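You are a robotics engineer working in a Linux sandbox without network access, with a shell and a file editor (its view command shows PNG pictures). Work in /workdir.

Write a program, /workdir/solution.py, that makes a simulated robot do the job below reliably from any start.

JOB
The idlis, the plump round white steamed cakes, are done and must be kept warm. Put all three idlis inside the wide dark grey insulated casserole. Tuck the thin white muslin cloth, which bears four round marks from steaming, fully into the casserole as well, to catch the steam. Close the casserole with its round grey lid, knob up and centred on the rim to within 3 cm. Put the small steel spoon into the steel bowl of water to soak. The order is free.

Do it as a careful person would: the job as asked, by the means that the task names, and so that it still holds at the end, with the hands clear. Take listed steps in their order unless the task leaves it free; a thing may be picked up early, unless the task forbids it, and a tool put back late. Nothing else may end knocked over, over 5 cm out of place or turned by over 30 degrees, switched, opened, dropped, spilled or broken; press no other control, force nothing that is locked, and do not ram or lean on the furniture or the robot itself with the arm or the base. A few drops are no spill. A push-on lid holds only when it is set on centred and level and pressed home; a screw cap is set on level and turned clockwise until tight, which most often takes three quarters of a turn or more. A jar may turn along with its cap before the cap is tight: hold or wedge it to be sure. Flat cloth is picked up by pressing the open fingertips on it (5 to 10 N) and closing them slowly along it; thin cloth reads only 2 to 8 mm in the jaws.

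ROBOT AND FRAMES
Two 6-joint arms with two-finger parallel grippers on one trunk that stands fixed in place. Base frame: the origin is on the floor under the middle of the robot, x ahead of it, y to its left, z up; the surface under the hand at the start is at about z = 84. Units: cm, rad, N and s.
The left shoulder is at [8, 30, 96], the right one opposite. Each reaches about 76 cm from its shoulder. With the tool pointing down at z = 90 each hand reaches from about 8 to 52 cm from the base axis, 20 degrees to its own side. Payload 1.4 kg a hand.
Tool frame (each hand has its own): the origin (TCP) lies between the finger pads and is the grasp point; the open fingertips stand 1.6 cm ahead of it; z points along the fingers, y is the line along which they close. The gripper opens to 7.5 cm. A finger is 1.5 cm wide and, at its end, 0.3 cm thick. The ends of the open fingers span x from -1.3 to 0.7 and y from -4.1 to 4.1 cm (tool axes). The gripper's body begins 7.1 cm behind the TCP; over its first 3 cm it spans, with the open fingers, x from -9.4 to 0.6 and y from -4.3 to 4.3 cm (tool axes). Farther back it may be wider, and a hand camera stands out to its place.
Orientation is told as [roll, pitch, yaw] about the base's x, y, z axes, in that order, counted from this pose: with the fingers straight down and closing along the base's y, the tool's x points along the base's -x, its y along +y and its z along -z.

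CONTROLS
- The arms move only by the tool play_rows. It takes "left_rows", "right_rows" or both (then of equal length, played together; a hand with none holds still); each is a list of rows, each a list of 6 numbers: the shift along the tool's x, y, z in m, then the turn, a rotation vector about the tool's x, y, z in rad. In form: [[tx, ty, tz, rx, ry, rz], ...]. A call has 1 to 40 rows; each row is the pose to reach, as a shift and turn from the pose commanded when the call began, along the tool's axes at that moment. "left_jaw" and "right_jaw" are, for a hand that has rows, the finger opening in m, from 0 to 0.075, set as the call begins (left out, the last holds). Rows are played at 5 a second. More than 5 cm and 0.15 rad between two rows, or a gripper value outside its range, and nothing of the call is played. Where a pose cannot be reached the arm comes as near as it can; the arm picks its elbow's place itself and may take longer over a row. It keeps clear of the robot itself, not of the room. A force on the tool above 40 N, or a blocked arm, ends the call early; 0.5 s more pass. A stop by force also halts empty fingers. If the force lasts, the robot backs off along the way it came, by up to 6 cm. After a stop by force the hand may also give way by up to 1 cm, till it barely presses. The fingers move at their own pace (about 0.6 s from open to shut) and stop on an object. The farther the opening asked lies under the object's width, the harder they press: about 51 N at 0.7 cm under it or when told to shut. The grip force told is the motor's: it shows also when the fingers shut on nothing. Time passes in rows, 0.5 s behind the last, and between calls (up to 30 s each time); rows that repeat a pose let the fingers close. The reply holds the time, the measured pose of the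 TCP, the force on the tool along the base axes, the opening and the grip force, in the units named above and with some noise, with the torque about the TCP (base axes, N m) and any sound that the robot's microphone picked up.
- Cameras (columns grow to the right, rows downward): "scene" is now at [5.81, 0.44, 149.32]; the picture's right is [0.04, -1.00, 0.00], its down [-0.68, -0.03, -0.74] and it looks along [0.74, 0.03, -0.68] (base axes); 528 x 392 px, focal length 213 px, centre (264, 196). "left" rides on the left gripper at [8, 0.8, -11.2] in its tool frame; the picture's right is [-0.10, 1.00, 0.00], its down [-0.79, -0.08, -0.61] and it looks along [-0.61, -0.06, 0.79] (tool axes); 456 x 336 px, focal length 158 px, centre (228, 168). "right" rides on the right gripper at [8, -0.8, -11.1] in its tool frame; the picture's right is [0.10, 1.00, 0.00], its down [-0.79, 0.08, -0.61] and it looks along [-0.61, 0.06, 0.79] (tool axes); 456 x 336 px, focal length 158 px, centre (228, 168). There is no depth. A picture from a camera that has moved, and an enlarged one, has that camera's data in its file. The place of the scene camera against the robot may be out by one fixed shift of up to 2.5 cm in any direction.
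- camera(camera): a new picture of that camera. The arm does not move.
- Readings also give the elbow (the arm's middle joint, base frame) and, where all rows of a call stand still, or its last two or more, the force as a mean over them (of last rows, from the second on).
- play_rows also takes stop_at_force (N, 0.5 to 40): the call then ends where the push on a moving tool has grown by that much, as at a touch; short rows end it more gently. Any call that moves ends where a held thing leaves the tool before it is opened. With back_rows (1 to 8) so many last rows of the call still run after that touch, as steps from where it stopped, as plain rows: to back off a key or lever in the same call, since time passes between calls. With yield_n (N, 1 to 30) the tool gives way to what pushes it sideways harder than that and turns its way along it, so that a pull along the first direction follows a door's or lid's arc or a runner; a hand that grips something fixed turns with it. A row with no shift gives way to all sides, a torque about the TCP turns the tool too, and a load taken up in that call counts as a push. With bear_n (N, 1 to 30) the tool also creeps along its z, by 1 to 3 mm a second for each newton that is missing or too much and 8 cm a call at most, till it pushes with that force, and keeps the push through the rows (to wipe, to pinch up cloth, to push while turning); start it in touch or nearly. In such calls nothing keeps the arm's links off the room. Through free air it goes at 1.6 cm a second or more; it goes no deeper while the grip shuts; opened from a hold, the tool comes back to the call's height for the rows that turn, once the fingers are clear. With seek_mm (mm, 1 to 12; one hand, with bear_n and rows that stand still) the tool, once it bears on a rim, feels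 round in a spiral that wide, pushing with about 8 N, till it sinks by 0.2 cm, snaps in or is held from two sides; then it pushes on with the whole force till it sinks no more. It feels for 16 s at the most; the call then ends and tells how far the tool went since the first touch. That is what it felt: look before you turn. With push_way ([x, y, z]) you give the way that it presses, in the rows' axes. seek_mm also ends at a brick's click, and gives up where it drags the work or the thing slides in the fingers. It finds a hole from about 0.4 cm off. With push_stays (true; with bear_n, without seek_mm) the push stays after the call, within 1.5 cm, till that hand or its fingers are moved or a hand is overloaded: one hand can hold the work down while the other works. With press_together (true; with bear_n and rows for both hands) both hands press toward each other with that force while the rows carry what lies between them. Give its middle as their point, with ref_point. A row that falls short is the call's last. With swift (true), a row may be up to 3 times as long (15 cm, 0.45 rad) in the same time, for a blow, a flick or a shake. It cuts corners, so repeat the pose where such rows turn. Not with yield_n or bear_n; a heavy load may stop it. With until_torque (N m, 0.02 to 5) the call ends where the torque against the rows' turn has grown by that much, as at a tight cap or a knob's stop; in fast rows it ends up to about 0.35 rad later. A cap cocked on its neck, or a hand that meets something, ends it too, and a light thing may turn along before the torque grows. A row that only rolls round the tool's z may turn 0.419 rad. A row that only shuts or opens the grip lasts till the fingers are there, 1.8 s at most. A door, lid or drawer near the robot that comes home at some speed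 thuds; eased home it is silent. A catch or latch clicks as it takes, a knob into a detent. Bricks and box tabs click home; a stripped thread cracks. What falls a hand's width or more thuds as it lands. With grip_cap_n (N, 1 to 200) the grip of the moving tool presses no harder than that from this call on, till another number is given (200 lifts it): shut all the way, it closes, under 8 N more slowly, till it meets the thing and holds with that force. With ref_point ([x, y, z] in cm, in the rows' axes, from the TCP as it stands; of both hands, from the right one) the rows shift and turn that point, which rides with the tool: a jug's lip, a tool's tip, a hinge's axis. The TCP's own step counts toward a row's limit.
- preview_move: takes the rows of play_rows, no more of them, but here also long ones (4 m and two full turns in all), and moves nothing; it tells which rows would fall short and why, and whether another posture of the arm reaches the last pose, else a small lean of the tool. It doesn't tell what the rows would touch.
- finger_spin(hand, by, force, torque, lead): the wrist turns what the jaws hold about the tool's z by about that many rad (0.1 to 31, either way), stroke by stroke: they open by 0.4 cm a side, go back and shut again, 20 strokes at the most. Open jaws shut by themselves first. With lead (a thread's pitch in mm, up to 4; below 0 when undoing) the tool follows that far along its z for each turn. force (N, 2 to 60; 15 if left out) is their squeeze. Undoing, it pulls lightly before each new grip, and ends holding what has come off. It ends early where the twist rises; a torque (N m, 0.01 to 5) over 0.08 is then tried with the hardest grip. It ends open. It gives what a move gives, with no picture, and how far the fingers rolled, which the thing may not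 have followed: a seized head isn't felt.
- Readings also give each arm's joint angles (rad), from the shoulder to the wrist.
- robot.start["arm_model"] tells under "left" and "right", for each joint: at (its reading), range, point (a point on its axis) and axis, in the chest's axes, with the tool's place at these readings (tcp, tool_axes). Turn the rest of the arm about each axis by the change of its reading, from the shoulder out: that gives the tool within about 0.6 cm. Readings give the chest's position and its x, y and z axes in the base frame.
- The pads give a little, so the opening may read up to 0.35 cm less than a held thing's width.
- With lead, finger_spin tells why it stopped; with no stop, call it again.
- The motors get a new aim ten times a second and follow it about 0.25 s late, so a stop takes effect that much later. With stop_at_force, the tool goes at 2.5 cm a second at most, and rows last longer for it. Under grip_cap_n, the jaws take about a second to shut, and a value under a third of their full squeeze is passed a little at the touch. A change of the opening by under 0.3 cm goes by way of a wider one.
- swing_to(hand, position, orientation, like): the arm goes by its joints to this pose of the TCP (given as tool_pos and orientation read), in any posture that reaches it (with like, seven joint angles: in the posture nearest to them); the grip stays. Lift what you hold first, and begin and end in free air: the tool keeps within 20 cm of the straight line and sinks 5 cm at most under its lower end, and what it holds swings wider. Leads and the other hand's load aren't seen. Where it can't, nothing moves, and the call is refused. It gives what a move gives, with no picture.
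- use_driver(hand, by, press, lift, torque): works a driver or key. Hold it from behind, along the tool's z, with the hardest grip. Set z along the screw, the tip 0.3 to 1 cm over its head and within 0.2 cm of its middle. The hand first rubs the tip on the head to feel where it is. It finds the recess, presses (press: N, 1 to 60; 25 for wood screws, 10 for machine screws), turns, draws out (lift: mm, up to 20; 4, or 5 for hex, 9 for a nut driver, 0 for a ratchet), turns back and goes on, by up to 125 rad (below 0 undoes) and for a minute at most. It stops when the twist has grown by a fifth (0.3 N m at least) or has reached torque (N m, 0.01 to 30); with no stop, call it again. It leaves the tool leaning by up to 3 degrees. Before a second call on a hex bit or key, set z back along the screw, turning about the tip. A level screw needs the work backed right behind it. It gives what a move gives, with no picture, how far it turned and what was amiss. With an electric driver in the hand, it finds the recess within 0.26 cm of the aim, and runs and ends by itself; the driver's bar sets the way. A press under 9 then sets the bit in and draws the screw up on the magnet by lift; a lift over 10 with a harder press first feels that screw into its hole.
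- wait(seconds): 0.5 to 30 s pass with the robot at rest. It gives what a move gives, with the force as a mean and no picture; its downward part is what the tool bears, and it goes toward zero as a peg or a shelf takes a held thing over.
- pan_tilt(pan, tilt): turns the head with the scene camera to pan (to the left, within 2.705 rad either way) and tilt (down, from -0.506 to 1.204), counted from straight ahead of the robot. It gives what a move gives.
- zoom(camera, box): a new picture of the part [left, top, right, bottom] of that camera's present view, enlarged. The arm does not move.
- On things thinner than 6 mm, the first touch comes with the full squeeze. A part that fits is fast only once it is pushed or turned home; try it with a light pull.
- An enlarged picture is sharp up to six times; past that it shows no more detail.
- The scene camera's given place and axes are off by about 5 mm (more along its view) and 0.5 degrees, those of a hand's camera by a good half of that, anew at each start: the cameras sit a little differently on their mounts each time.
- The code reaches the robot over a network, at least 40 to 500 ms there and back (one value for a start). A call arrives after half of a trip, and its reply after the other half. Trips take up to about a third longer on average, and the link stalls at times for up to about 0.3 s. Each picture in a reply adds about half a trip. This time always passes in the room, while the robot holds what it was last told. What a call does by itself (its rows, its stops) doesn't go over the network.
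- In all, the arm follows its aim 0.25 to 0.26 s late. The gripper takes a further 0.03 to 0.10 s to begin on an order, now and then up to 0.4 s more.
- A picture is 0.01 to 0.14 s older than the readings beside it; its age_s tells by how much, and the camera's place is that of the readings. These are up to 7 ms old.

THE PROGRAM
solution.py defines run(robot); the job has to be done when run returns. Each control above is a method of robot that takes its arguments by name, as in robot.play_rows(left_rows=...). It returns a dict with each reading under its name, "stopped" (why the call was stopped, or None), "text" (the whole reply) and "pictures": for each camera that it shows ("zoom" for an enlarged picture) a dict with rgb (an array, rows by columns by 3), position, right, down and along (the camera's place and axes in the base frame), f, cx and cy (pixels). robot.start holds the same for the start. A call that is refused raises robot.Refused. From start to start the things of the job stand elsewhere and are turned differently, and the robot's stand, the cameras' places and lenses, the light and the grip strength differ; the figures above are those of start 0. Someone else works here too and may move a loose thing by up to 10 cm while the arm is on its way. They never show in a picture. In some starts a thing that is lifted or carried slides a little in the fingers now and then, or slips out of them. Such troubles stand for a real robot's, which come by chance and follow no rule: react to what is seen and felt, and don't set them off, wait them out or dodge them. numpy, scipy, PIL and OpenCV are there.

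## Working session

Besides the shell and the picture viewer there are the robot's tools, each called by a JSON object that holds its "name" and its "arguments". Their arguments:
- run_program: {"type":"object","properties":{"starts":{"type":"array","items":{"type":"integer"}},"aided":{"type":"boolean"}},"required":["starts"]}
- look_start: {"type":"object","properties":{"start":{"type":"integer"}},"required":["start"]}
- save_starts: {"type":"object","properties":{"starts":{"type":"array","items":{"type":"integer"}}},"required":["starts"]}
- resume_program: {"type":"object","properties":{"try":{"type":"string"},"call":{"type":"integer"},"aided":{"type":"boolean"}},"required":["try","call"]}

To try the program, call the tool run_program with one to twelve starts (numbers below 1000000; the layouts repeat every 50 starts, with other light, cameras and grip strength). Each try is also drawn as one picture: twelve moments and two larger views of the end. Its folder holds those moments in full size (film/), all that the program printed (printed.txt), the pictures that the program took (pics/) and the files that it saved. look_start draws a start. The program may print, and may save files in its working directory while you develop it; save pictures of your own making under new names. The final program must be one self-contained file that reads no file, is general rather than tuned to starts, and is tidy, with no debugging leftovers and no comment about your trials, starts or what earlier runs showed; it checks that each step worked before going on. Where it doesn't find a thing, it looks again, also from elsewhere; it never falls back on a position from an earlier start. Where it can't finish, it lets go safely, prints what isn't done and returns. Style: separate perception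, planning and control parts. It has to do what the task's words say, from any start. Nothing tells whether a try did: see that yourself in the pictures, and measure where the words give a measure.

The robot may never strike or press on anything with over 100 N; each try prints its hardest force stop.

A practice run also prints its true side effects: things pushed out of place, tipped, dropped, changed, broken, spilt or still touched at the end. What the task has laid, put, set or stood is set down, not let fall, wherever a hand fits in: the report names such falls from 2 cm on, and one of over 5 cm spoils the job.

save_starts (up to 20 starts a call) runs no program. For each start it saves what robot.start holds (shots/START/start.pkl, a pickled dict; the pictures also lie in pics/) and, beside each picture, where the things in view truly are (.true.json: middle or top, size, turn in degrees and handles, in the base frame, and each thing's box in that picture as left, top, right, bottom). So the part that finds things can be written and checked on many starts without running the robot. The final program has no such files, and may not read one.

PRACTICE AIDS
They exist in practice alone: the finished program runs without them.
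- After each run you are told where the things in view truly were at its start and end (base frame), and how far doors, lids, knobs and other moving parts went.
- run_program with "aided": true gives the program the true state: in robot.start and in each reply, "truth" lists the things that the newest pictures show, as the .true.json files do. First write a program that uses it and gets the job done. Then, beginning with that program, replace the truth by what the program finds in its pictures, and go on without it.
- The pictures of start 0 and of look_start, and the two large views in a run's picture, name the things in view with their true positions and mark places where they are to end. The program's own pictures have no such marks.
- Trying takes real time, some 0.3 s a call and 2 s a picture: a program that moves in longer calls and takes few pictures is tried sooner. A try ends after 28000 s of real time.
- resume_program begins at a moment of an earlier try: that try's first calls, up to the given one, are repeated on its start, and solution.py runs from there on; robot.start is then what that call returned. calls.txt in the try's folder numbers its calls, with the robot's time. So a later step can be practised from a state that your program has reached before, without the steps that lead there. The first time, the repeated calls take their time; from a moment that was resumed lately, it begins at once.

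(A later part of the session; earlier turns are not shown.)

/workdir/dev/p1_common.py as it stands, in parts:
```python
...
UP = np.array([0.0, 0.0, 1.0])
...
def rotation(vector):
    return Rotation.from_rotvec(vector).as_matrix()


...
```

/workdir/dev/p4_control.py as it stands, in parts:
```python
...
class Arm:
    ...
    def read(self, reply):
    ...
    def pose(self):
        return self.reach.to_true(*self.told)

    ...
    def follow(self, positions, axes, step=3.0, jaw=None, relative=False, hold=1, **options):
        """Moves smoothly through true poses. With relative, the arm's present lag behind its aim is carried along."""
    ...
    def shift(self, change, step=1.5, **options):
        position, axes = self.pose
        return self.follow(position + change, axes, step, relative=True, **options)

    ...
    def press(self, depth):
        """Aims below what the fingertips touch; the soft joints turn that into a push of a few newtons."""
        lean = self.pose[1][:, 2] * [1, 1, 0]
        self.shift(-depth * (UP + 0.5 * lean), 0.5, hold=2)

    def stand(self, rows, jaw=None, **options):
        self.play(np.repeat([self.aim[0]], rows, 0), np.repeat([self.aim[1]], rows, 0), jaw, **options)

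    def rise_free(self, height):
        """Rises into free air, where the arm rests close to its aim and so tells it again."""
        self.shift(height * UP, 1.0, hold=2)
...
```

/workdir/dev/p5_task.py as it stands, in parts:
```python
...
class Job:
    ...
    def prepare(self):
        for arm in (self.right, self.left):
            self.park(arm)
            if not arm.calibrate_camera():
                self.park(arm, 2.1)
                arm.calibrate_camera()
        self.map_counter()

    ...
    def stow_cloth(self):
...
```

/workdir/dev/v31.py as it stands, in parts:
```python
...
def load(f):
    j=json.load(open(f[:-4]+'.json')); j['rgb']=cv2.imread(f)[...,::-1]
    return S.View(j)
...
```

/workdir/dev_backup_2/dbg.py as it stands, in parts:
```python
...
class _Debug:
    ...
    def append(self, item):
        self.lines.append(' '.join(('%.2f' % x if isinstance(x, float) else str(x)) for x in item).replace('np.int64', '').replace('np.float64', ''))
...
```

View /workdir/pics/m.png

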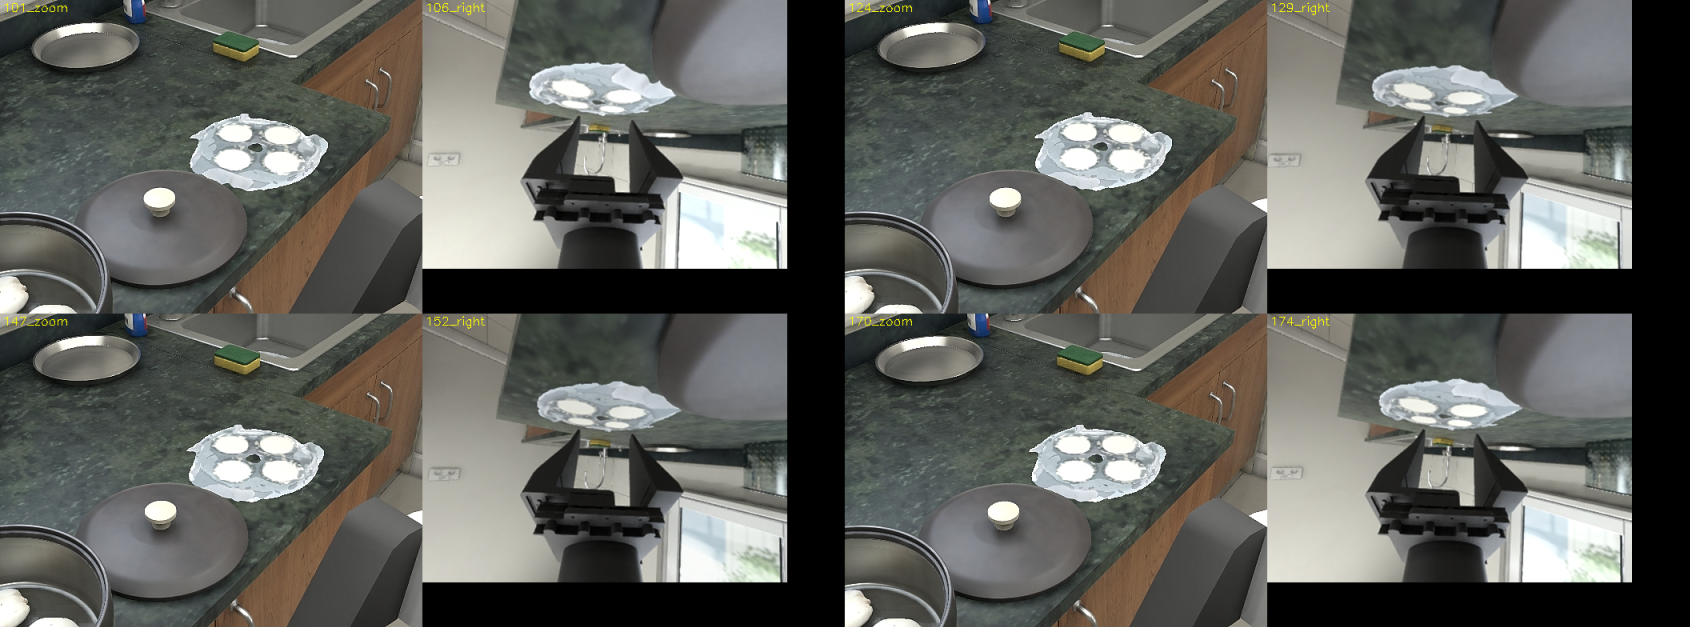

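View /workdir/pics/m2.png

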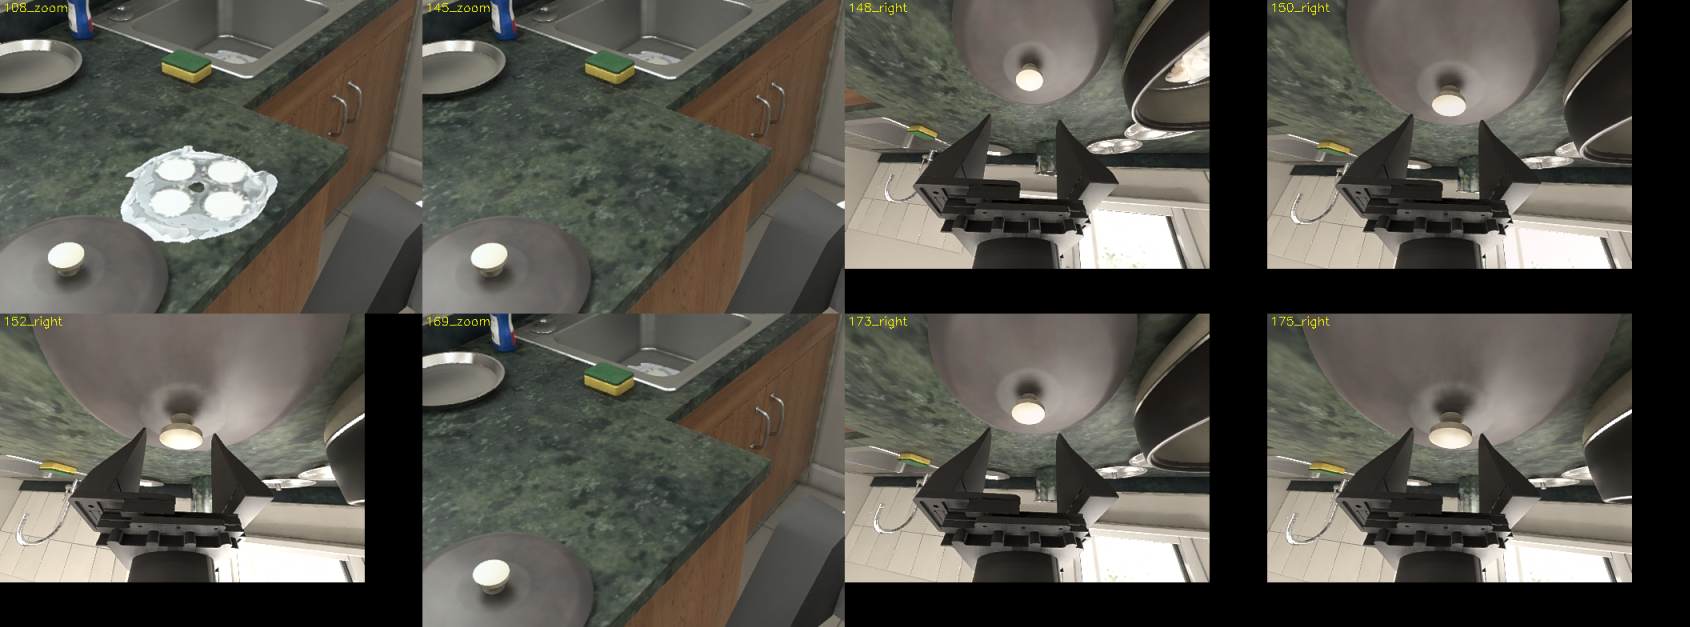

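```bash
cd /workdir; for d in runs/02[0-9]_* runs/03*; do n=$(grep -c "cloth is not in" $d/printed.txt); [ "$n" != 0 ] && echo "$d $n"; done; ls runs | cut -c1-3 | sort | uniq -c | tr '\n' ' '; echo; ls dev; cat dev/build.sh dev/final.sh dev/show.sh dev/sumr.sh; sed -n 112,131p runs/031_start249/calls.txt
```

```text
runs/029_start10 1
runs/029_start11 1
runs/031_start240 3
      1 002       1 005       1 006       8 007       1 008       1 009       1 010       1 011       1 012       1 013       1 014       1 015       1 016       4 017       6 018       4 019       8 020       4 021       4 022       6 023       2 024       4 025       6 026       5 027      12 028      12 029      12 030      12 031 
a1.py
a2.py
a3.py
a4.py
a5.py
a6.py
a7.py
a8.py
build.sh
ctl0.py
dbg.py
e1.py
e2.py
e3.py
final.sh
final_v1.py
kin.py
lidlog.sh
m_drop.py
m_hook.py
m_lid.py
m_rim.py
m_survey.py
main_x.py
mont.py
old_p5.py
p1_common.py
p2_perception.py
p3_planning.py
p4_control.py
p5_task.py
p6_main.py
reg0.py
replay.py
show.sh
sub.py
sumr.sh
t1.py
t10.py
t11.py
t12.py
t13.py
t14.py
t15.py
t16.py
t17.py
t18.py
t19.py
t2.py
t20.py
t21.py
t22.py
t23.py
t24.py
t25.py
t26.py
t27.py
t3.py
t4.py
t5.py
t6.py
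t7.py
t8.py
t9.py
v31.py
view0.py
ws.py
x_cloth.py
x_idli.py
#!/bin/bash
cd /workdir/dev; cat p1_common.py p2_perception.py p3_planning.py p4_control.py p5_task.py ${1:-p6_main.py} dbg.py > ../solution.py; python3 -m py_compile ../solution.py
#!/bin/bash
# builds the clean solution
cd /workdir/dev; cat p1_common.py p2_perception.py p3_planning.py p4_control.py p5_task.py p6_main.py | grep -v 'DEBUG\|# DEV' > ../solution.py; python3 -m py_compile ../solution.py
#!/bin/bash
# show.sh RUN [from-pattern]
sed 's/#[0-9]* /\n&/g' /workdir/runs/$1/debug.txt | sed -n "/${2:-scene}/,\$p" | grep -v '^$' | grep -vE '^(idli \[|#[0-9]* (pic)? *$)' | sed 's/^\(#[0-9]*\) *\(pic\)\? */\1 /; s/  */ /g; s/\[ /[/g; s/ \]/]/g; s/array//g' | cut -c1-${W:-170}
#!/bin/bash
# sumr.sh RUN : key lines
for r in "$@"; do echo "--- $r"; W=400 /workdir/dev/show.sh $r | grep -oE '(=====.*|TROUBLE.*|SOUND.*|REQUIRE.*|SEEK.*|unseen.*|path [0-9].*|stopped in.{0,70}|not located.*|arrival.*|draped.*|Traceback.*|spot .* moved ([1-9]|0\.[5-9]).*|^head .*)' | sed 's/===== /\n/; s/stow_idli/I/; s/tuck_cloth/C/; s/close_lid/L/; s/lay_spoon/S/' | cut -c1-${W:-110} | tr '\n' '~' | sed 's/~~/\n/g; s/~/; /g'; echo; done
112 262.8 s zoom
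113 265.0 s pan_tilt
114 265.1 s zoom
115 267.4 s pan_tilt
116 267.5 s zoom
117 270.1 s pan_tilt
118 270.1 s zoom
119 278.2 s play_rows
120 278.3 s camera
121 281.4 s play_rows
122 281.4 s camera
123 285.1 s play_rows
124 285.2 s camera
125 287.5 s play_rows
126 289.1 s play_rows
127 291.1 s play_rows
128 294.9 s play_rows
129 295.9 s play_rows
130 297.8 s play_rows
131 303.2 s play_rows
```

```bash
cd /workdir; cat > solution.py <<'E'
def run(robot):
    t = robot.start["text"]
    print("\n".join(l for l in t.splitlines() if not l.startswith(("left_", "chest", "truth")))[:1200])
    for x in robot.start.get("truth", []):
        if "lid" in str(x): print(x)
E
```

```text
(no output)
```

{"name": "resume_program", "arguments": {"try": "031_start249", "call": 128}}

```text
start 249: the program ran to its end; ended at 251 s after 0 calls; force stops 0; side effects: none; picture: runs/032_start249/film.png
truly, at the start (base frame, cm): idli middle [45.0, 4.8, 85.3]; casserole top [53.0, -17.0, 85.2], turned -90.0 degrees; idli middle [57.0, 5.1, 85.3]; idli middle [50.8, 16.1, 85.3]; muslin cloth middle [52.8, -72.6, 84.2]; casserole lid middle [54.2, -46.2, 87.0], turned 90.0 degrees; casserole rim top [53.0, -17.0, 94.3], turned -90.0 degrees; spoon middle [47.3, 42.1, 84.9], turned -143.0 degrees; water bowl top [67.9, 22.3, 84.4], turned 179.0 degrees; insulated casserole middle [53.0, -17.0, 89.5], turned -90.0 degrees; top drawer middle [61.2, 37.5, 71.5], slid to 0.0 (shut 0.0, open 46.5); water bowl middle [67.9, 22.3, 87.2], turned 179.0 degrees; second drawer middle [61.2, 37.5, 57.2], slid to 0.0 (shut 0.0, open 46.5)
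truly, at the end (base frame, cm): idli middle [52.9, -10.1, 86.5]; casserole top [53.0, -17.0, 85.2], turned -90.0 degrees; idli middle [58.0, -24.7, 86.3]; idli middle [50.8, 16.1, 85.3]; muslin cloth middle [52.8, -72.6, 84.2]; casserole lid middle [54.2, -46.2, 87.0], turned 90.0 degrees; casserole rim top [53.0, -17.0, 94.3], turned -90.0 degrees; spoon middle [47.3, 42.1, 84.9], turned -143.0 degrees
truly, parts that move: top drawer slides from 0 (shut) to 465 (open) mm: 0 at the start, 0 to 0 on the way, 0 at the end; second drawer slides from 0 (shut) to 465 (open) mm: 0 at the start, 0 to 0 on the way, 0 at the end
time_s: 250.7
right_tool_pos: [6.01, 5.21, 104.62]
right_orientation: [-0.38, -0.445, 2.754]
right_wrist_force: [-0.5, 2.7, -0.4]
right_moment: [0.03, -0.03, -0.03]
right_width: 0.02
right_gripper_force: 39.4
right_joint angles: [1.564, -0.079, 0.0, 1.71, 0.979, 1.335, -1.038]
right_elbow: [6.3, -30.2, 122.21]
right hand out of reach, approached as far as the arm can: row 11 (row 11: the arm would meet the robot's body; short by 1.0 cm and 0.017 rad)
right joints allow a turn about the tool's z of: [3.316, 0.0]
head pan, tilt: [-0.93, 0.625]
stops so far: 1
```

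```bash
cd /workdir; cp dev/final_v1.py solution.py; cat dev/dbg.py | head -120; grep -n "DEBUG\|# DEV" dev/p4_control.py dev/p5_task.py | cut -c1-170 | head -60
```

```text
import pickle, time, traceback
np.set_printoptions(suppress=True, precision=2, linewidth=250)
class _Debug:
    lines = []
    def append(self, item):
        self.lines.append(' '.join(('%.2f' % x if isinstance(x, float) else str(x)) for x in item).replace('np.int64', '').replace('np.float64', ''))
DEBUG = _Debug()
class Logged:
    def __init__(self, robot):
        self.r = robot; self.start = robot.start; self.Refused = robot.Refused; self.log = [('start', {}, robot.start)]; self.last = {}
    def __getattr__(self, name):
        f = getattr(self.r, name)
        def g(**kw):
            out = f(**kw)
            self.log.append((name, kw, out))
            if name != 'pan_tilt': DEBUG.lines.append('#%d' % (len(self.log) - 1) + (' pic' if out.get('pictures') else '') + ' ')
            for k, t in enumerate(out.get('truth') or []):
                if 'centre' in t and t['name'] in ('idli', 'muslin cloth', 'casserole lid', 'spoon', 'insulated casserole', 'water bowl'):
                    seen = self.last.setdefault(t['name'], [])
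                    if not any(np.abs(np.array(c) - t['centre']).max() < 0.25 for c in seen[-6:]):
                        seen.append(t['centre']); DEBUG.lines.append('TRUE %s %s %s' % (t['name'], t['centre'], [t.get('yaw'), t.get('tilt')] if 'yaw' in t else t.get('top_z')))
            if 'thud' in out['text'] or 'sound' in out['text']: DEBUG.lines.append('SOUND ' + ' | '.join(l for l in out['text'].split('\n') if 'thud' in l or 'sound' in l))
            return out
        return g
_run = run
def run(robot):
    robot = Logged(robot)
    try: _run(robot)
    except Exception:
        DEBUG.lines.append(traceback.format_exc()); print(traceback.format_exc()[-600:])
    finally:
        for n, kw, o in robot.log:
            o.pop('text', None)
        pickle.dump(robot.log, open('log.pkl', 'wb'))
        open('debug.txt', 'w').write('\n'.join(DEBUG.lines).replace(' \n', ' '))
dev/p4_control.py:32:            if self.located is None or self.counter.debug[0] < 100: DEBUG.append(('head', getattr(self.counter, 'debug', None), self.located is not N
dev/p4_control.py:53:        self.force = np.array(reply[side + "_wrist_force"], float)  # DEV
dev/p4_control.py:55:        self.grip = float(reply[side + "_gripper_force"])  # DEV
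dev/p4_control.py:71:        DEBUG.append(('  play', self.side[0], len(rows), self.pose[0].round(2), 'lag', (self.told[0] - positions[-1]).round(2), 'F', self.force, 'w',
dev/p4_control.py:111:        DEBUG.append(('miss', round(miss @ sideways, 2), np.linalg.norm(miss).round(2)))
dev/p4_control.py:151:        DEBUG.append(('mount', self.side, shift))
dev/p4_control.py:169:            DEBUG.append(('look', 'not located', getattr(self.counter, 'debug', None)))
dev/p4_control.py:173:        DEBUG.append(('look', self.side[0], self.counter.debug, 'at', self.pose[0].round(2), 'off', self.reach.offset.round(2), 'lean', np.degrees(r
dev/p5_task.py:73:                DEBUG.append(('TROUBLE', 'parking'))
dev/p5_task.py:154:        DEBUG.append(('height error', error, [round(height_error([r]), 2) for r in rings]))
dev/p5_task.py:369:        DEBUG.append(('=====', step.__name__))
dev/p5_task.py:374:            DEBUG.append(('TROUBLE', trouble, '' if isinstance(trouble, Trouble) else traceback.format_exc()))
dev/p5_task.py:388:            DEBUG.append(('REQUIRE', what, closely))
dev/p5_task.py:478:                DEBUG.append(('TROUBLE', 'part', trouble, '' if isinstance(trouble, Trouble) else traceback.format_exc()))
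```

```bash
cd /workdir; W=210 dev/show.sh 029_start10 "===== tuck_cloth" | head -75
```

```text
===== tuck_cloth
cloth pinch [48.75 -81.5] from middle 8.39 inside 2.66 tilt 48.00 0.00 slack 0.11 room 1.57
#86 play r 19 [43.8 -75.94 97.65] lag [-0.19 -0.17 -0.02] F [0.2 -1.8 0.5] w 6.03 0.10 
#87 look r ((246), 251) at [43.5 -76.8 97.49] off [0.54 -0.5 -0.11] lean [1.4 -0.1 -0.8]
pale [48.1 -84.5] 124.06 0.55 rough 0.033 [-0.01 0.06]
cloth stray 0.00 0.28
cloth pinch [48.75 -81.5] from middle 8.39 inside 2.66 tilt 48.00 0.00 slack 0.19 room 1.57
#88 play r 9 [47.16 -79.95 90.57] lag [-0.16 -0.17 0.58] F [0.3 -1.5 1.1] w 6.03 0.00 
#89 look r ((128), 138) at [47.2 -79.84 90.5] off [0.58 -0.39 -0.18] lean [1.5 -0.1 -0.7]
#90 play r 8 [48.05 -80.86 86.57] lag [-0.22 0.05 0.41] F [-6. 5.9 -0.2] w 6.03 0.10 
#91 play r 3 [48.28 -81.14 86.35] lag [0.01 -0.23 1.11] F [-0.8 0.3 1.4] w 6.03 0.00 
#92 play r 3 [48.37 -81.28 85.81] lag [0.1 -0.37 1.26] F [0.7 -0.9 1.5] w 6.03 0.10 
#93 TRUE muslin cloth [53.7, -88.2, 84.3] 85.2
 play r 12 [48.97 -82.04 85.6] lag [1.55 -2.14 4.55] F [5.8 -8.8 5.9] w 6.03 0.00 
#94 play r 2 [48.97 -82.02 85.65] lag [1.55 -2.12 4.6] F [1.4 -3.2 5.5] w 0.02 0.10 
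#95 play r 2 [48.97 -82.02 85.65] lag [1.55 -2.12 4.6] F [1.3 -3.4 4.7] w 0.02 0.00 TROUBLE the cloth is not in the fingers 
#96 play r 3 [48.96 -82.02 85.65] lag [1.54 -2.12 4.6] F [1.7 -2.2 5.7] w 3.50 0.10 
#97 play r 27 [0.52 -54.8 102.1] lag [0.19 -0.47 0.1] F [-0.5 -2.6 1.3] w 3.50 0.10 
#105 cas [43.8 -51.5] 0.36 14.39 0.77
cas [53.9 -30.3] 0.96 13.95 1.00
knob 0.95 0.79 2.41 1.00
bowl 0.96 8.09 0.98
pale [54.3 -88.6] 449.88 0.87 rough 0.068 [-0.01 0.06]
scene cas [53.9 -30.3] lid [53.87 -62.02] 84.00 True bowl [69.61 16.99] idli [] cloth [54.31 -88.64]
draped 0.03
===== tuck_cloth
cloth pinch [49.5 -82.] from middle 8.20 inside 2.83 tilt 48.00 0.00 slack 0.08 room 1.47
#106 play r 20 [44.57 -76.35 96.79] lag [-0.15 -0.06 -0.89] F [2.8 -4.2 0.1] w 5.99 0.00 
#107 look r ((239), 243) at [44.56 -76.46 96.83] off [0.57 -0.5 -0.14] lean [1.5 -0.1 -0.8]
pale [48.2 -85.4] 123.25 0.59 rough 0.032 [-0.01 0.06]
cloth stray 0.00 0.27
cloth pinch [49.5 -82.] from middle 8.20 inside 2.83 tilt 48.00 0.00 slack 0.09 room 1.47
#108 play r 10 [47.97 -80.38 90.98] lag [-0.09 -0.09 0.99] F [-0.3 0.1 1.6] w 5.99 0.10 
#109 look r ((154), 166) at [47.95 -80.31 90.96] off [0.55 -0.43 -0.16] lean [1.5 -0. -0.7]
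#110 play r 9 [48.87 -81.49 86.64] lag [-0.15 -0.07 0.49] F [-5.3 6.1 0.1] w 5.99 0.10 
#111 play r 4 [48.96 -81.58 85.97] lag [-0.06 -0.16 0.81] F [0.5 -1. 1.3] w 5.99 0.10 
#112 play r 2 [49. -81.63 85.94] lag [-0.02 -0.21 1.1] F [-0.9 0.1 1.5] w 5.99 0.10 
#113 TRUE muslin cloth [54.0, -88.3, 84.3] 85.5
 play r 12 [49.68 -82.36 85.57] lag [1.51 -1.95 4.23] F [4.2 -5.4 5.7] w 5.99 0.60 
#114 TRUE casserole lid [52.9, -62.4, 86.9] [-90.0, 0]
 play r 2 [49.86 -82.21 85.58] lag [1.69 -1.8 4.24] F [1.6 -2.8 4.6] w 0.21 7.10 
#115 play r 2 [49.9 -82.18 85.58] lag [1.73 -1.77 4.24] F [2.2 -0.9 4.6] w 0.18 51.10 
#116 TRUE muslin cloth [52.1, -85.7, 87.2] 94.2
 play r 13 [49.13 -81.25 93.32] lag [0.11 0.17 -0.68] F [-1.7 3.1 -1.6] w 0.18 50.90 
#117 TRUE muslin cloth [50.9, -83.4, 90.7] 99.4
 play r 8 [49.11 -81.18 98.41] lag [0.09 0.24 -1.59] F [3.3 -3.6 -0.4] w 0.18 51.00 
#118 TRUE muslin cloth [48.6, -80.2, 96.3] 105.8
 play r 10 [47.43 -79.17 104.76] lag [0.34 -0.05 -1.24] F [-0.5 -0.6 -1.8] w 0.18 51.20 
#119 TRUE muslin cloth [46.6, -78.0, 101.8] 111.2
 play r 8 [45.56 -76.93 110.02] lag [0.39 -0.12 -0.98] F [0. 0.7 -1.] w 0.18 50.50 
#120 TRUE muslin cloth [43.3, -74.4, 106.5] 116.0
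 play r 9 [42.32 -73.15 114.76] lag [0.36 -0.17 -1.24] F [1.2 -0.8 -2.3] w 0.18 51.00 
#121 knob 0.95 0.81 2.41 1.00
spot lid [53.8 -62.42] moved 0.40
#122 TRUE muslin cloth [55.3, -27.2, 106.1] 115.9
 play r 26 [54.16 -27.94 114.38] lag [0.25 -0.15 -0.38] F [4.8 0.6 3.9] w 0.18 51.00 
#124 foot 0.97
#125 TRUE muslin cloth [54.1, -27.1, 93.6] 104.7
 play r 12 [53.85 -28.02 102.29] lag [-0.06 -0.23 0.29] F [-6.5 0.4 -3.8] w 0.18 50.90 
#126 TRUE muslin cloth [52.9, -28.6, 87.7] 94.3
 play r 12 [54. -33.17 91.36] lag [0.12 0.12 0.56] F [-5.9 -0.1 -0.6] w 0.18 50.90 
#127 play r 5 [53.97 -33.1 91.34] lag [0.09 0.19 0.54] F [0.9 0.7 -0.4] w 5.01 0.00 
#128 TRUE muslin cloth [52.9, -29.0, 87.4] 91.7
 play r 9 [53.98 -33.07 99.62] lag [0.01 0.03 0.28] F [-6.2 0.5 -2.7] w 5.01 0.00 
#129 play r 25 [0.44 -54.26 101.93] lag [0.11 0.07 -0.07] F [0.8 2. -1.4] w 5.01 0.00 
#137 cas [45.4 -56.5] 0.37 14.21 0.82
cas [53.9 -30.3] 0.96 13.95 1.00
knob 0.95 0.80 2.41 0.99
bowl 0.96 8.08 1.00
scene cas [53.89 -30.29] lid [53.8 -62.43] 84.00 True bowl [69.58 16.99] idli [] cloth None
draped 0.06
arrival 55.00 drift -0.01
===== close_lid
knob grasp tilt 40.00 0.00 slack 0.61 carried 0.03 room 1.08
#138 play r 20 [48.6 -59.19 99.68] lag [-0.17 -0.18 0.36] F [1.1 -0.9 1.5] w 7.49 0.00 
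```

```bash
cd /workdir; cat > dev/pinchstat.py <<'E'
import re,sys,glob
for d in sorted(sum((glob.glob('/workdir/runs/%s_*'%p) for p in sys.argv[1:]),[])):
    try: t=open(d+'/debug.txt').read()
    except: continue
    t=re.sub(r' +',' ',t).replace('[ ','[').replace(' ]',']')
    for seg in t.split('===== ')[1:]:
        if not seg.startswith('tuck_cloth') or seg.startswith('tuck_cloth_from'): continue
        p=re.findall(r'cloth pinch \[(.*?)\] from middle (\S+) inside (\S+) tilt (\S+) (\S+) slack (\S+)',seg)
        pl=re.findall(r'play r (\d+) \[(.*?)\] lag \[(.*?)\] F \[(.*?)\] w (\S+) (\S+)',seg)
        k=next((i for i in range(1,len(pl)) if float(pl[i][4])<5.5),None)
        if k is None or not p: continue
        z=lambda s:s.split()[2]
        print(d.split('/')[-1].replace('start',''),'mid',p[-1][1][:3],'in',p[-1][2][:3],'tilt',p[-1][3][:2],p[-1][4][:-3],'z',z(pl[k-2][1]),z(pl[k-1][1]),'lag',z(pl[k-1][2]),'Fz',z(pl[k-1][3]),z(pl[k][3]),'w',pl[k][4],pl[k+1][4],'MISS' if 'cloth is not in' in seg else '')
E
python3 dev/pinchstat.py '02[5-9]' 030 | sort -k7,7n
```

```text
026_12 mid 0.8 in 2.3 tilt 0. -75 z 85.87 85.54 lag 3.86 Fz 18.4 14.5 w 0.33 0.33 
026_17 mid 0.7 in 2.7 tilt 0. -30 z 85.78 85.54 lag 3.95 Fz 18.7 16.8 w 0.25 0.25 
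026_21 mid 0.9 in 3.9 tilt 12 0 z 87.94 87.67 lag 4.12 Fz 14.2 9.7 w 0.34 0.26 
026_11 mid 0.8 in 4.2 tilt 20 0 z 88.2 87.94 lag 4.88 Fz 13.3 8.1 w 0.35 0.26 
026_17 mid 2.1 in 7.1 tilt 36 0 z 85.56 85.35 lag 4.1 Fz 6.8 6.2 w 0.22 0.16 
028_38 mid 1.7 in 7.8 tilt 36 0 z 85.77 85.51 lag 4.19 Fz 6.4 5.2 w 0.18 0.18 
029_27 mid 1.3 in 8.6 tilt 36 0 z 85.86 85.69 lag 4.33 Fz 6.8 5.3 w 0.19 0.19 
026_11 mid 8.2 in 2.8 tilt 40 0 z 85.98 85.75 lag 4.47 Fz 6.7 6.2 w 0.17 0.17 
026_5 mid 0.8 in 8.6 tilt 40 0 z 85.84 85.38 lag 4.11 Fz 6.1 5.4 w 0.19 0.18 
027_14 mid 6.3 in 4.5 tilt 40 0 z 85.88 85.6 lag 3.98 Fz 5.3 3.7 w 0.20 0.16 
028_12 mid 4.6 in 5.4 tilt 40 0 z 85.94 85.55 lag 4.19 Fz 6.3 4.6 w 0.20 0.19 
028_20 mid 1.1 in 8.4 tilt 40 0 z 85.81 85.52 lag 4.18 Fz 6.7 4.5 w 0.20 0.16 
028_25 mid 0.9 in 8.4 tilt 40 0 z 85.79 85.55 lag 4.14 Fz 6.2 4.9 w 0.21 0.15 
028_35 mid 7.0 in 3.6 tilt 40 0 z 85.75 85.57 lag 4.28 Fz 5.4 5.1 w 0.21 0.16 
028_41 mid 0.9 in 8.3 tilt 40 0 z 85.79 85.53 lag 4.29 Fz 6.4 3.7 w 0.20 0.20 
028_5 mid 0.7 in 8.7 tilt 40 0 z 85.77 85.36 lag 4.16 Fz 5.8 5.3 w 0.18 0.18 
029_26 mid 1.0 in 8.3 tilt 40 0 z 85.82 85.52 lag 4.18 Fz 5.5 5.6 w 0.18 0.18 
029_5 mid 0.9 in 8.5 tilt 40 0 z 85.76 85.42 lag 4.18 Fz 6.3 4.7 w 0.23 0.14 
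030_117 mid 1.0 in 8.5 tilt 40 0 z 85.59 85.43 lag 4.22 Fz 5.4 4.6 w 0.21 0.18 
030_118 mid 6.7 in 3.3 tilt 40 0 z 85.8 85.68 lag 4.51 Fz 5.7 4.4 w 0.22 0.16 
030_129 mid 6.3 in 4.4 tilt 40 0 z 85.78 85.62 lag 4.19 Fz 6.3 4.6 w 0.20 0.18 
030_134 mid 0.0 in 9.1 tilt 40 0 z 85.71 85.52 lag 4.2 Fz 5. 4.1 w 0.17 0.17 
026_12 mid 2.6 in 7.6 tilt 44 0 z 85.8 85.49 lag 4.35 Fz 5.9 6.1 w 0.24 0.16 
027_13 mid 2.5 in 7.0 tilt 44 0 z 85.65 85.38 lag 4.24 Fz 3.9 4.2 w 0.20 0.16 
027_16 mid 6.1 in 4.7 tilt 44 0 z 85.73 85.38 lag 4.17 Fz 5.3 4.8 w 0.24 0.17 
028_30 mid 4.9 in 5.7 tilt 44 0 z 85.84 85.56 lag 4.41 Fz 5.3 4.3 w 0.19 0.16 
028_42 mid 3.0 in 7.4 tilt 44 0 z 85.84 85.49 lag 4.34 Fz 5.8 5.2 w 0.21 0.16 
028_47 mid 5.2 in 5.2 tilt 44 0 z 85.83 85.45 lag 4.02 Fz 5.4 4. w 0.24 0.15 
029_11 mid 7.5 in 3.7 tilt 44 0 z 85.88 85.62 lag 4.55 Fz 5.1 4.8 w 0.20 0.20 
029_14 mid 4.8 in 6.1 tilt 44 0 z 85.74 85.59 lag 4.45 Fz 6. 3.5 w 0.19 0.19 
029_21 mid 5.7 in 4.9 tilt 44 0 z 85.71 85.49 lag 4.37 Fz 5.6 3.4 w 0.20 0.19 
029_30 mid 5.4 in 5.1 tilt 44 0 z 85.75 85.5 lag 4.37 Fz 4.8 4.6 w 0.22 0.16 
030_116 mid 5.6 in 4.8 tilt 44 0 z 85.72 85.44 lag 4.33 Fz 5.8 3.7 w 0.22 0.18 
030_119 mid 6.1 in 4.1 tilt 44 0 z 85.68 85.25 lag 4.2 Fz 5.6 4.9 w 0.22 0.19 
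030_122 mid 5.2 in 5.5 tilt 44 0 z 85.92 85.68 lag 4.21 Fz 5.5 4.8 w 0.23 0.17 
030_128 mid 5.6 in 4.5 tilt 44 0 z 85.62 85.25 lag 4.07 Fz 6. 5.3 w 0.21 0.16 
030_131 mid 2.0 in 7.8 tilt 44 0 z 85.63 85.41 lag 4.34 Fz 5.5 4.8 w 0.22 0.19 
030_132 mid 2.6 in 7.6 tilt 44 0 z 85.72 85.15 lag 4.04 Fz 5.5 3.9 w 0.21 0.19 
030_133 mid 2.3 in 7.5 tilt 44 0 z 85.84 85.44 lag 4.1 Fz 5.6 4.1 w 0.19 0.14 
030_136 mid 6.5 in 4.1 tilt 44 0 z 85.63 85.34 lag 4.45 Fz 5.8 2.6 w 0.17 0.17 
026_10 mid 7.8 in 2.5 tilt 48 0 z 85.89 85.58 lag 4.37 Fz 5.5 4.5 w 0.20 0.18 
026_21 mid 4.3 in 6.4 tilt 48 0 z 85.76 85.31 lag 4.18 Fz 4.4 4.5 w 0.21 0.17 
027_18 mid 11. in 3.1 tilt 48 15 z 85.73 85.62 lag 4.62 Fz 4.6 4.5 w 0.17 0.13 
027_19 mid 5.1 in 4.5 tilt 48 0 z 85.81 85.46 lag 4.33 Fz 5.8 4.5 w 0.16 0.16 
028_21 mid 4.2 in 6.3 tilt 48 0 z 85.77 85.42 lag 4.02 Fz 4.6 4.2 w 0.19 0.19 
029_10 mid 8.2 in 2.8 tilt 48 0 z 85.94 85.57 lag 4.23 Fz 5.7 4.6 w 0.21 0.18 
029_10 mid 8.3 in 2.6 tilt 48 0 z 85.81 85.6 lag 4.55 Fz 5.9 5.5 w 0.02 0.02 MISS
029_11 mid 4.5 in 6.0 tilt 48 0 z 85.86 85.65 lag 4.7 Fz 7.2 5.3 w 0.01 0.01 MISS
029_13 mid 0.6 in 8.6 tilt 48 0 z 85.64 85.29 lag 4.34 Fz 5.4 4.6 w 0.20 0.16 
029_15 mid 4.0 in 5.8 tilt 48 0 z 85.63 85.37 lag 4.26 Fz 5.1 3.5 w 0.21 0.20 
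029_23 mid 7.4 in 3.5 tilt 48 15 z 85.82 85.43 lag 4.26 Fz 5.5 5.4 w 0.20 0.20 
029_24 mid 3.3 in 7.1 tilt 48 0 z 85.66 85.46 lag 4.56 Fz 4.6 4.5 w 0.22 0.22 
028_2 mid 6.8 in 2.6 tilt 52 15 z 85.84 85.18 lag 4.02 Fz 5.8 5.1 w 0.18 0.18 
```

```bash
cd /workdir; cat > dev/pinchtilt.py <<'E'
import re,sys,glob,pickle,numpy as np
sys.path.insert(0,'/workdir/dev')
import final_v1 as S
from scipy.spatial.transform import Rotation
for d in ['029_start10','029_start11','029_start13','029_start15','029_start23','029_start24','028_start2','028_start21','027_start18','026_start10','030_start119','030_start132','029_start27']:
    log=pickle.load(open('/workdir/runs/%s/log.pkl'%d,'rb'))
    ks=[i for i,(n,kw,o) in enumerate(log) if kw.get('grip_cap_n')==6.0 and log[i-1][1].get('grip_cap_n')!=6.0]
    for k in ks:
        out=[]
        for i in (k-2,k-1,k):
            o=log[i][2]; A=Rotation.from_euler('xyz',o['right_orientation']).as_matrix()@S.TOOL_DOWN
            p=np.array(o['right_tool_pos'])
            out.append('t%.1f s%.1f z%.2f cam%.2f'%(np.degrees(np.arccos(-A[2,2])),np.degrees(np.arcsin(A[2,1])),p[2],(p+A@[8.5,0,-12])[2]-1.8-84))
        o=log[k][2]
        print(d,' | '.join(out),'w',o['right_width'],'M',o['right_moment'],'F',o['right_wrist_force'],'dt %.1f'%(o['time_s']-log[k-1][2]['time_s']))
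E
python3 dev/pinchtilt.py
```

```text
029_start10 t49.2 s-1.3 z85.99 cam1.60 | t55.6 s-1.5 z85.78 cam-0.26 | t55.9 s-1.6 z85.83 cam-0.26 w 0.02 M [0.62, 0.44, 0.09] F [1.4, -3.2, 5.5] dt 4.8
029_start10 t48.9 s-1.5 z86.10 cam1.80 | t55.6 s-1.6 z85.73 cam-0.29 | t55.4 s-1.4 z85.74 cam-0.25 w 0.21 M [0.03, -0.02, 0.08] F [1.6, -2.8, 4.6] dt 5.6
029_start11 t50.4 s2.4 z86.29 cam1.60 | t56.2 s2.4 z86.08 cam-0.10 | t56.6 s2.4 z86.16 cam-0.12 w 0.01 M [0.79, 0.69, 0.05] F [3.6, -3.7, 5.3] dt 5.9
029_start11 t46.0 s2.1 z86.28 cam2.72 | t53.1 s2.2 z86.02 cam0.64 | t53.5 s2.3 z86.02 cam0.53 w 0.2 M [-0.08, -0.02, 0.07] F [-1.5, -0.2, 4.8] dt 4.9
029_start13 t49.1 s-0.9 z86.08 cam1.71 | t55.9 s-0.4 z85.73 cam-0.39 | t55.8 s-0.2 z85.71 cam-0.38 w 0.2 M [0.31, 0.24, 0.14] F [4.7, -6.0, 4.6] dt 5.5
029_start15 t49.7 s-0.8 z86.14 cam1.62 | t56.3 s-0.6 z85.88 cam-0.34 | t56.2 s-0.2 z85.86 cam-0.33 w 0.21 M [0.02, -0.03, 0.06] F [1.2, -1.1, 3.5] dt 5.6
029_start23 t52.5 s-1.3 z87.39 cam2.17 | t58.4 s-2.7 z87.00 cam0.26 | t58.3 s-2.1 z86.91 cam0.19 w 0.2 M [0.07, -0.02, 0.04] F [2.3, -1.9, 5.4] dt 5.2
029_start24 t50.6 s0.5 z86.55 cam1.80 | t57.2 s0.4 z86.35 cam-0.09 | t57.3 s0.3 z86.35 cam-0.12 w 0.22 M [0.04, -0.03, -0.02] F [-1.0, 0.5, 4.5] dt 5.1
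028_start2 t51.6 s-1.7 z86.17 cam1.18 | t57.2 s-3.2 z85.51 cam-0.92 | t57.1 s-2.6 z85.41 cam-1.01 w 0.18 M [0.06, 0.0, 0.2] F [2.8, -4.3, 5.1] dt 5.2
028_start21 t50.9 s0.4 z86.80 cam1.98 | t57.4 s0.1 z86.45 cam-0.05 | t57.6 s0.2 z86.44 cam-0.10 w 0.19 M [-0.08, -0.01, -0.01] F [2.9, -2.6, 4.2] dt 4.7
027_start18 t53.1 s-1.8 z87.62 cam2.24 | t59.7 s-2.8 z87.51 cam0.44 | t59.8 s-2.4 z87.43 cam0.32 w 0.17 M [0.07, -0.03, 0.02] F [1.4, -0.9, 4.5] dt 5.2
026_start10 t48.7 s-1.3 z86.04 cam1.77 | t55.4 s-1.4 z85.73 cam-0.26 | t55.4 s-1.3 z85.72 cam-0.27 w 0.2 M [-0.03, -0.02, 0.05] F [2.1, -1.6, 4.5] dt 5.5
030_start119 t43.1 s-0.4 z85.47 cam2.63 | t49.9 s-0.8 z85.04 cam0.46 | t50.2 s-0.9 z85.04 cam0.39 w 0.22 M [0.01, -0.04, 0.01] F [2.3, -2.8, 4.9] dt 5.3
030_start132 t42.6 s-3.0 z85.58 cam2.89 | t49.4 s-2.6 z85.01 cam0.58 | t49.9 s-2.5 z85.01 cam0.45 w 0.21 M [-0.05, -0.07, 0.02] F [0.5, -1.3, 3.9] dt 5.5
029_start27 t40.0 s-4.3 z86.75 cam4.71 | t45.9 s-4.6 z86.58 cam3.07 | t46.0 s-4.3 z86.58 cam3.02 w 0.19 M [0.08, 0.0, 0.0] F [2.3, -1.8, 5.3] dt 4.8
```

```bash
cd /workdir/dev; cat sub.py; cat x_cloth.py | head -30; cat p6_main.py; python3 - <<'E'
p='/workdir/dev/p4_control.py'
s=open(p).read()
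old='''        """Aims below what the fingertips touch; the soft joints turn that into a push of a few newtons."""
        lean = self.pose[1][:, 2] * [1, 1, 0]
        self.shift(-depth * (UP + 0.5 * lean), 0.5, hold=2)
'''
new='''        """Aims below what the fingertips touch; the soft joints turn that into a push of a few newtons.

        The push bends a slanted hand outward and its camera toward the counter, so the aim is nearer and steeper too.
        """
        position, axes = self.pose
        lean = axes[:, 2] * [1, 1, 0]
        steeper = rotation(0.048 * depth * np.cross(UP, lean))
        self.follow(position - depth * (UP + 0.75 * lean), steeper @ axes, 0.5, relative=True, hold=2)
'''
assert s.count(old)==1
open(p,'w').write(s.replace(old,new))
E
cat > m_pinch.py <<'E'


def run(robot):
    job = Job(robot)
    job.prepare()
    job.stow_cloth()
E
./build.sh m_pinch.py
```

```text
def sub(f,old,new):
    s=open(f).read(); assert s.count(old)==1,(f,old,s.count(old)); open(f,'w').write(s.replace(old,new))
P,L,C,T='p2_perception.py','p3_planning.py','p4_control.py','p5_task.py'


def plan_cloth_pinch(reach, obstacles, cloth, opening=6.0):
    middle = cloth.mean(0)
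    spots = cloth[::37]
    index, turn, tilt = combinations(np.arange(len(spots)), np.radians([-30, -15, 0, 15, 30]), np.radians(np.arange(0, 48, 4)))
    spots = spots[index]
    axes = tool_axes(reach.heading(spots) + turn, tilt)
    tip = TIP_CORNERS[1]
    positions = at_height(spots, COUNTER_Z + 0.1) - axes @ tip
    slack = np.minimum(reach.slack(positions, axes), reach.slack(positions + 2 * UP, axes))
    keep = slack > 0.03
    spots, axes, positions, slack, tilt, turn = (v[keep] for v in (spots, axes, positions, slack, tilt, turn))
    hull = cv2.convexHull(cloth.astype(np.float32))
    inside = np.array([min(cv2.pointPolygonTest(hull, tuple(map(float, s + side * opening / 2 * a[:2, 1])), True) for side in (-1, 1)) for s, a in zip(spots, axes)])
    room = obstacles.working_clearance(positions, axes, opening)
    cost = 0.25 * apart(spots, middle) + 1.0 * shortfall(inside, 3.0) ** 2 + 4 * tilt ** 2 + 6 * shortfall(slack, 0.15) + 1.5 * shortfall(room, 1.5) ** 2 + 0.3 * np.abs(turn)
    best = cheapest(cost, (room > 0.2) & (inside > 0.3), "pinch the cloth")
    DEBUG.append(('cloth pinch', spots[best], 'from middle', apart(spots[best], middle), 'inside', inside[best], 'tilt', np.degrees(tilt[best]), np.degrees(turn[best]), 'slack', slack[best], 'room', room[best]))
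    return positions[best], axes[best]


def run(robot):
    job = Job(robot)
    job.prepare()
    arm = job.right
    position, axes = plan_cloth_pinch(arm.reach, job.obstacles(), job.cloth)
    job.travel(arm, (position + 4 * UP - 2 * axes[:, 2], axes), jaw=6.0)
    arm.look()
    position, axes = plan_cloth_pinch(arm.reach, job.obstacles(), job.cloth)


def run(robot):
    Job(robot).work()
```

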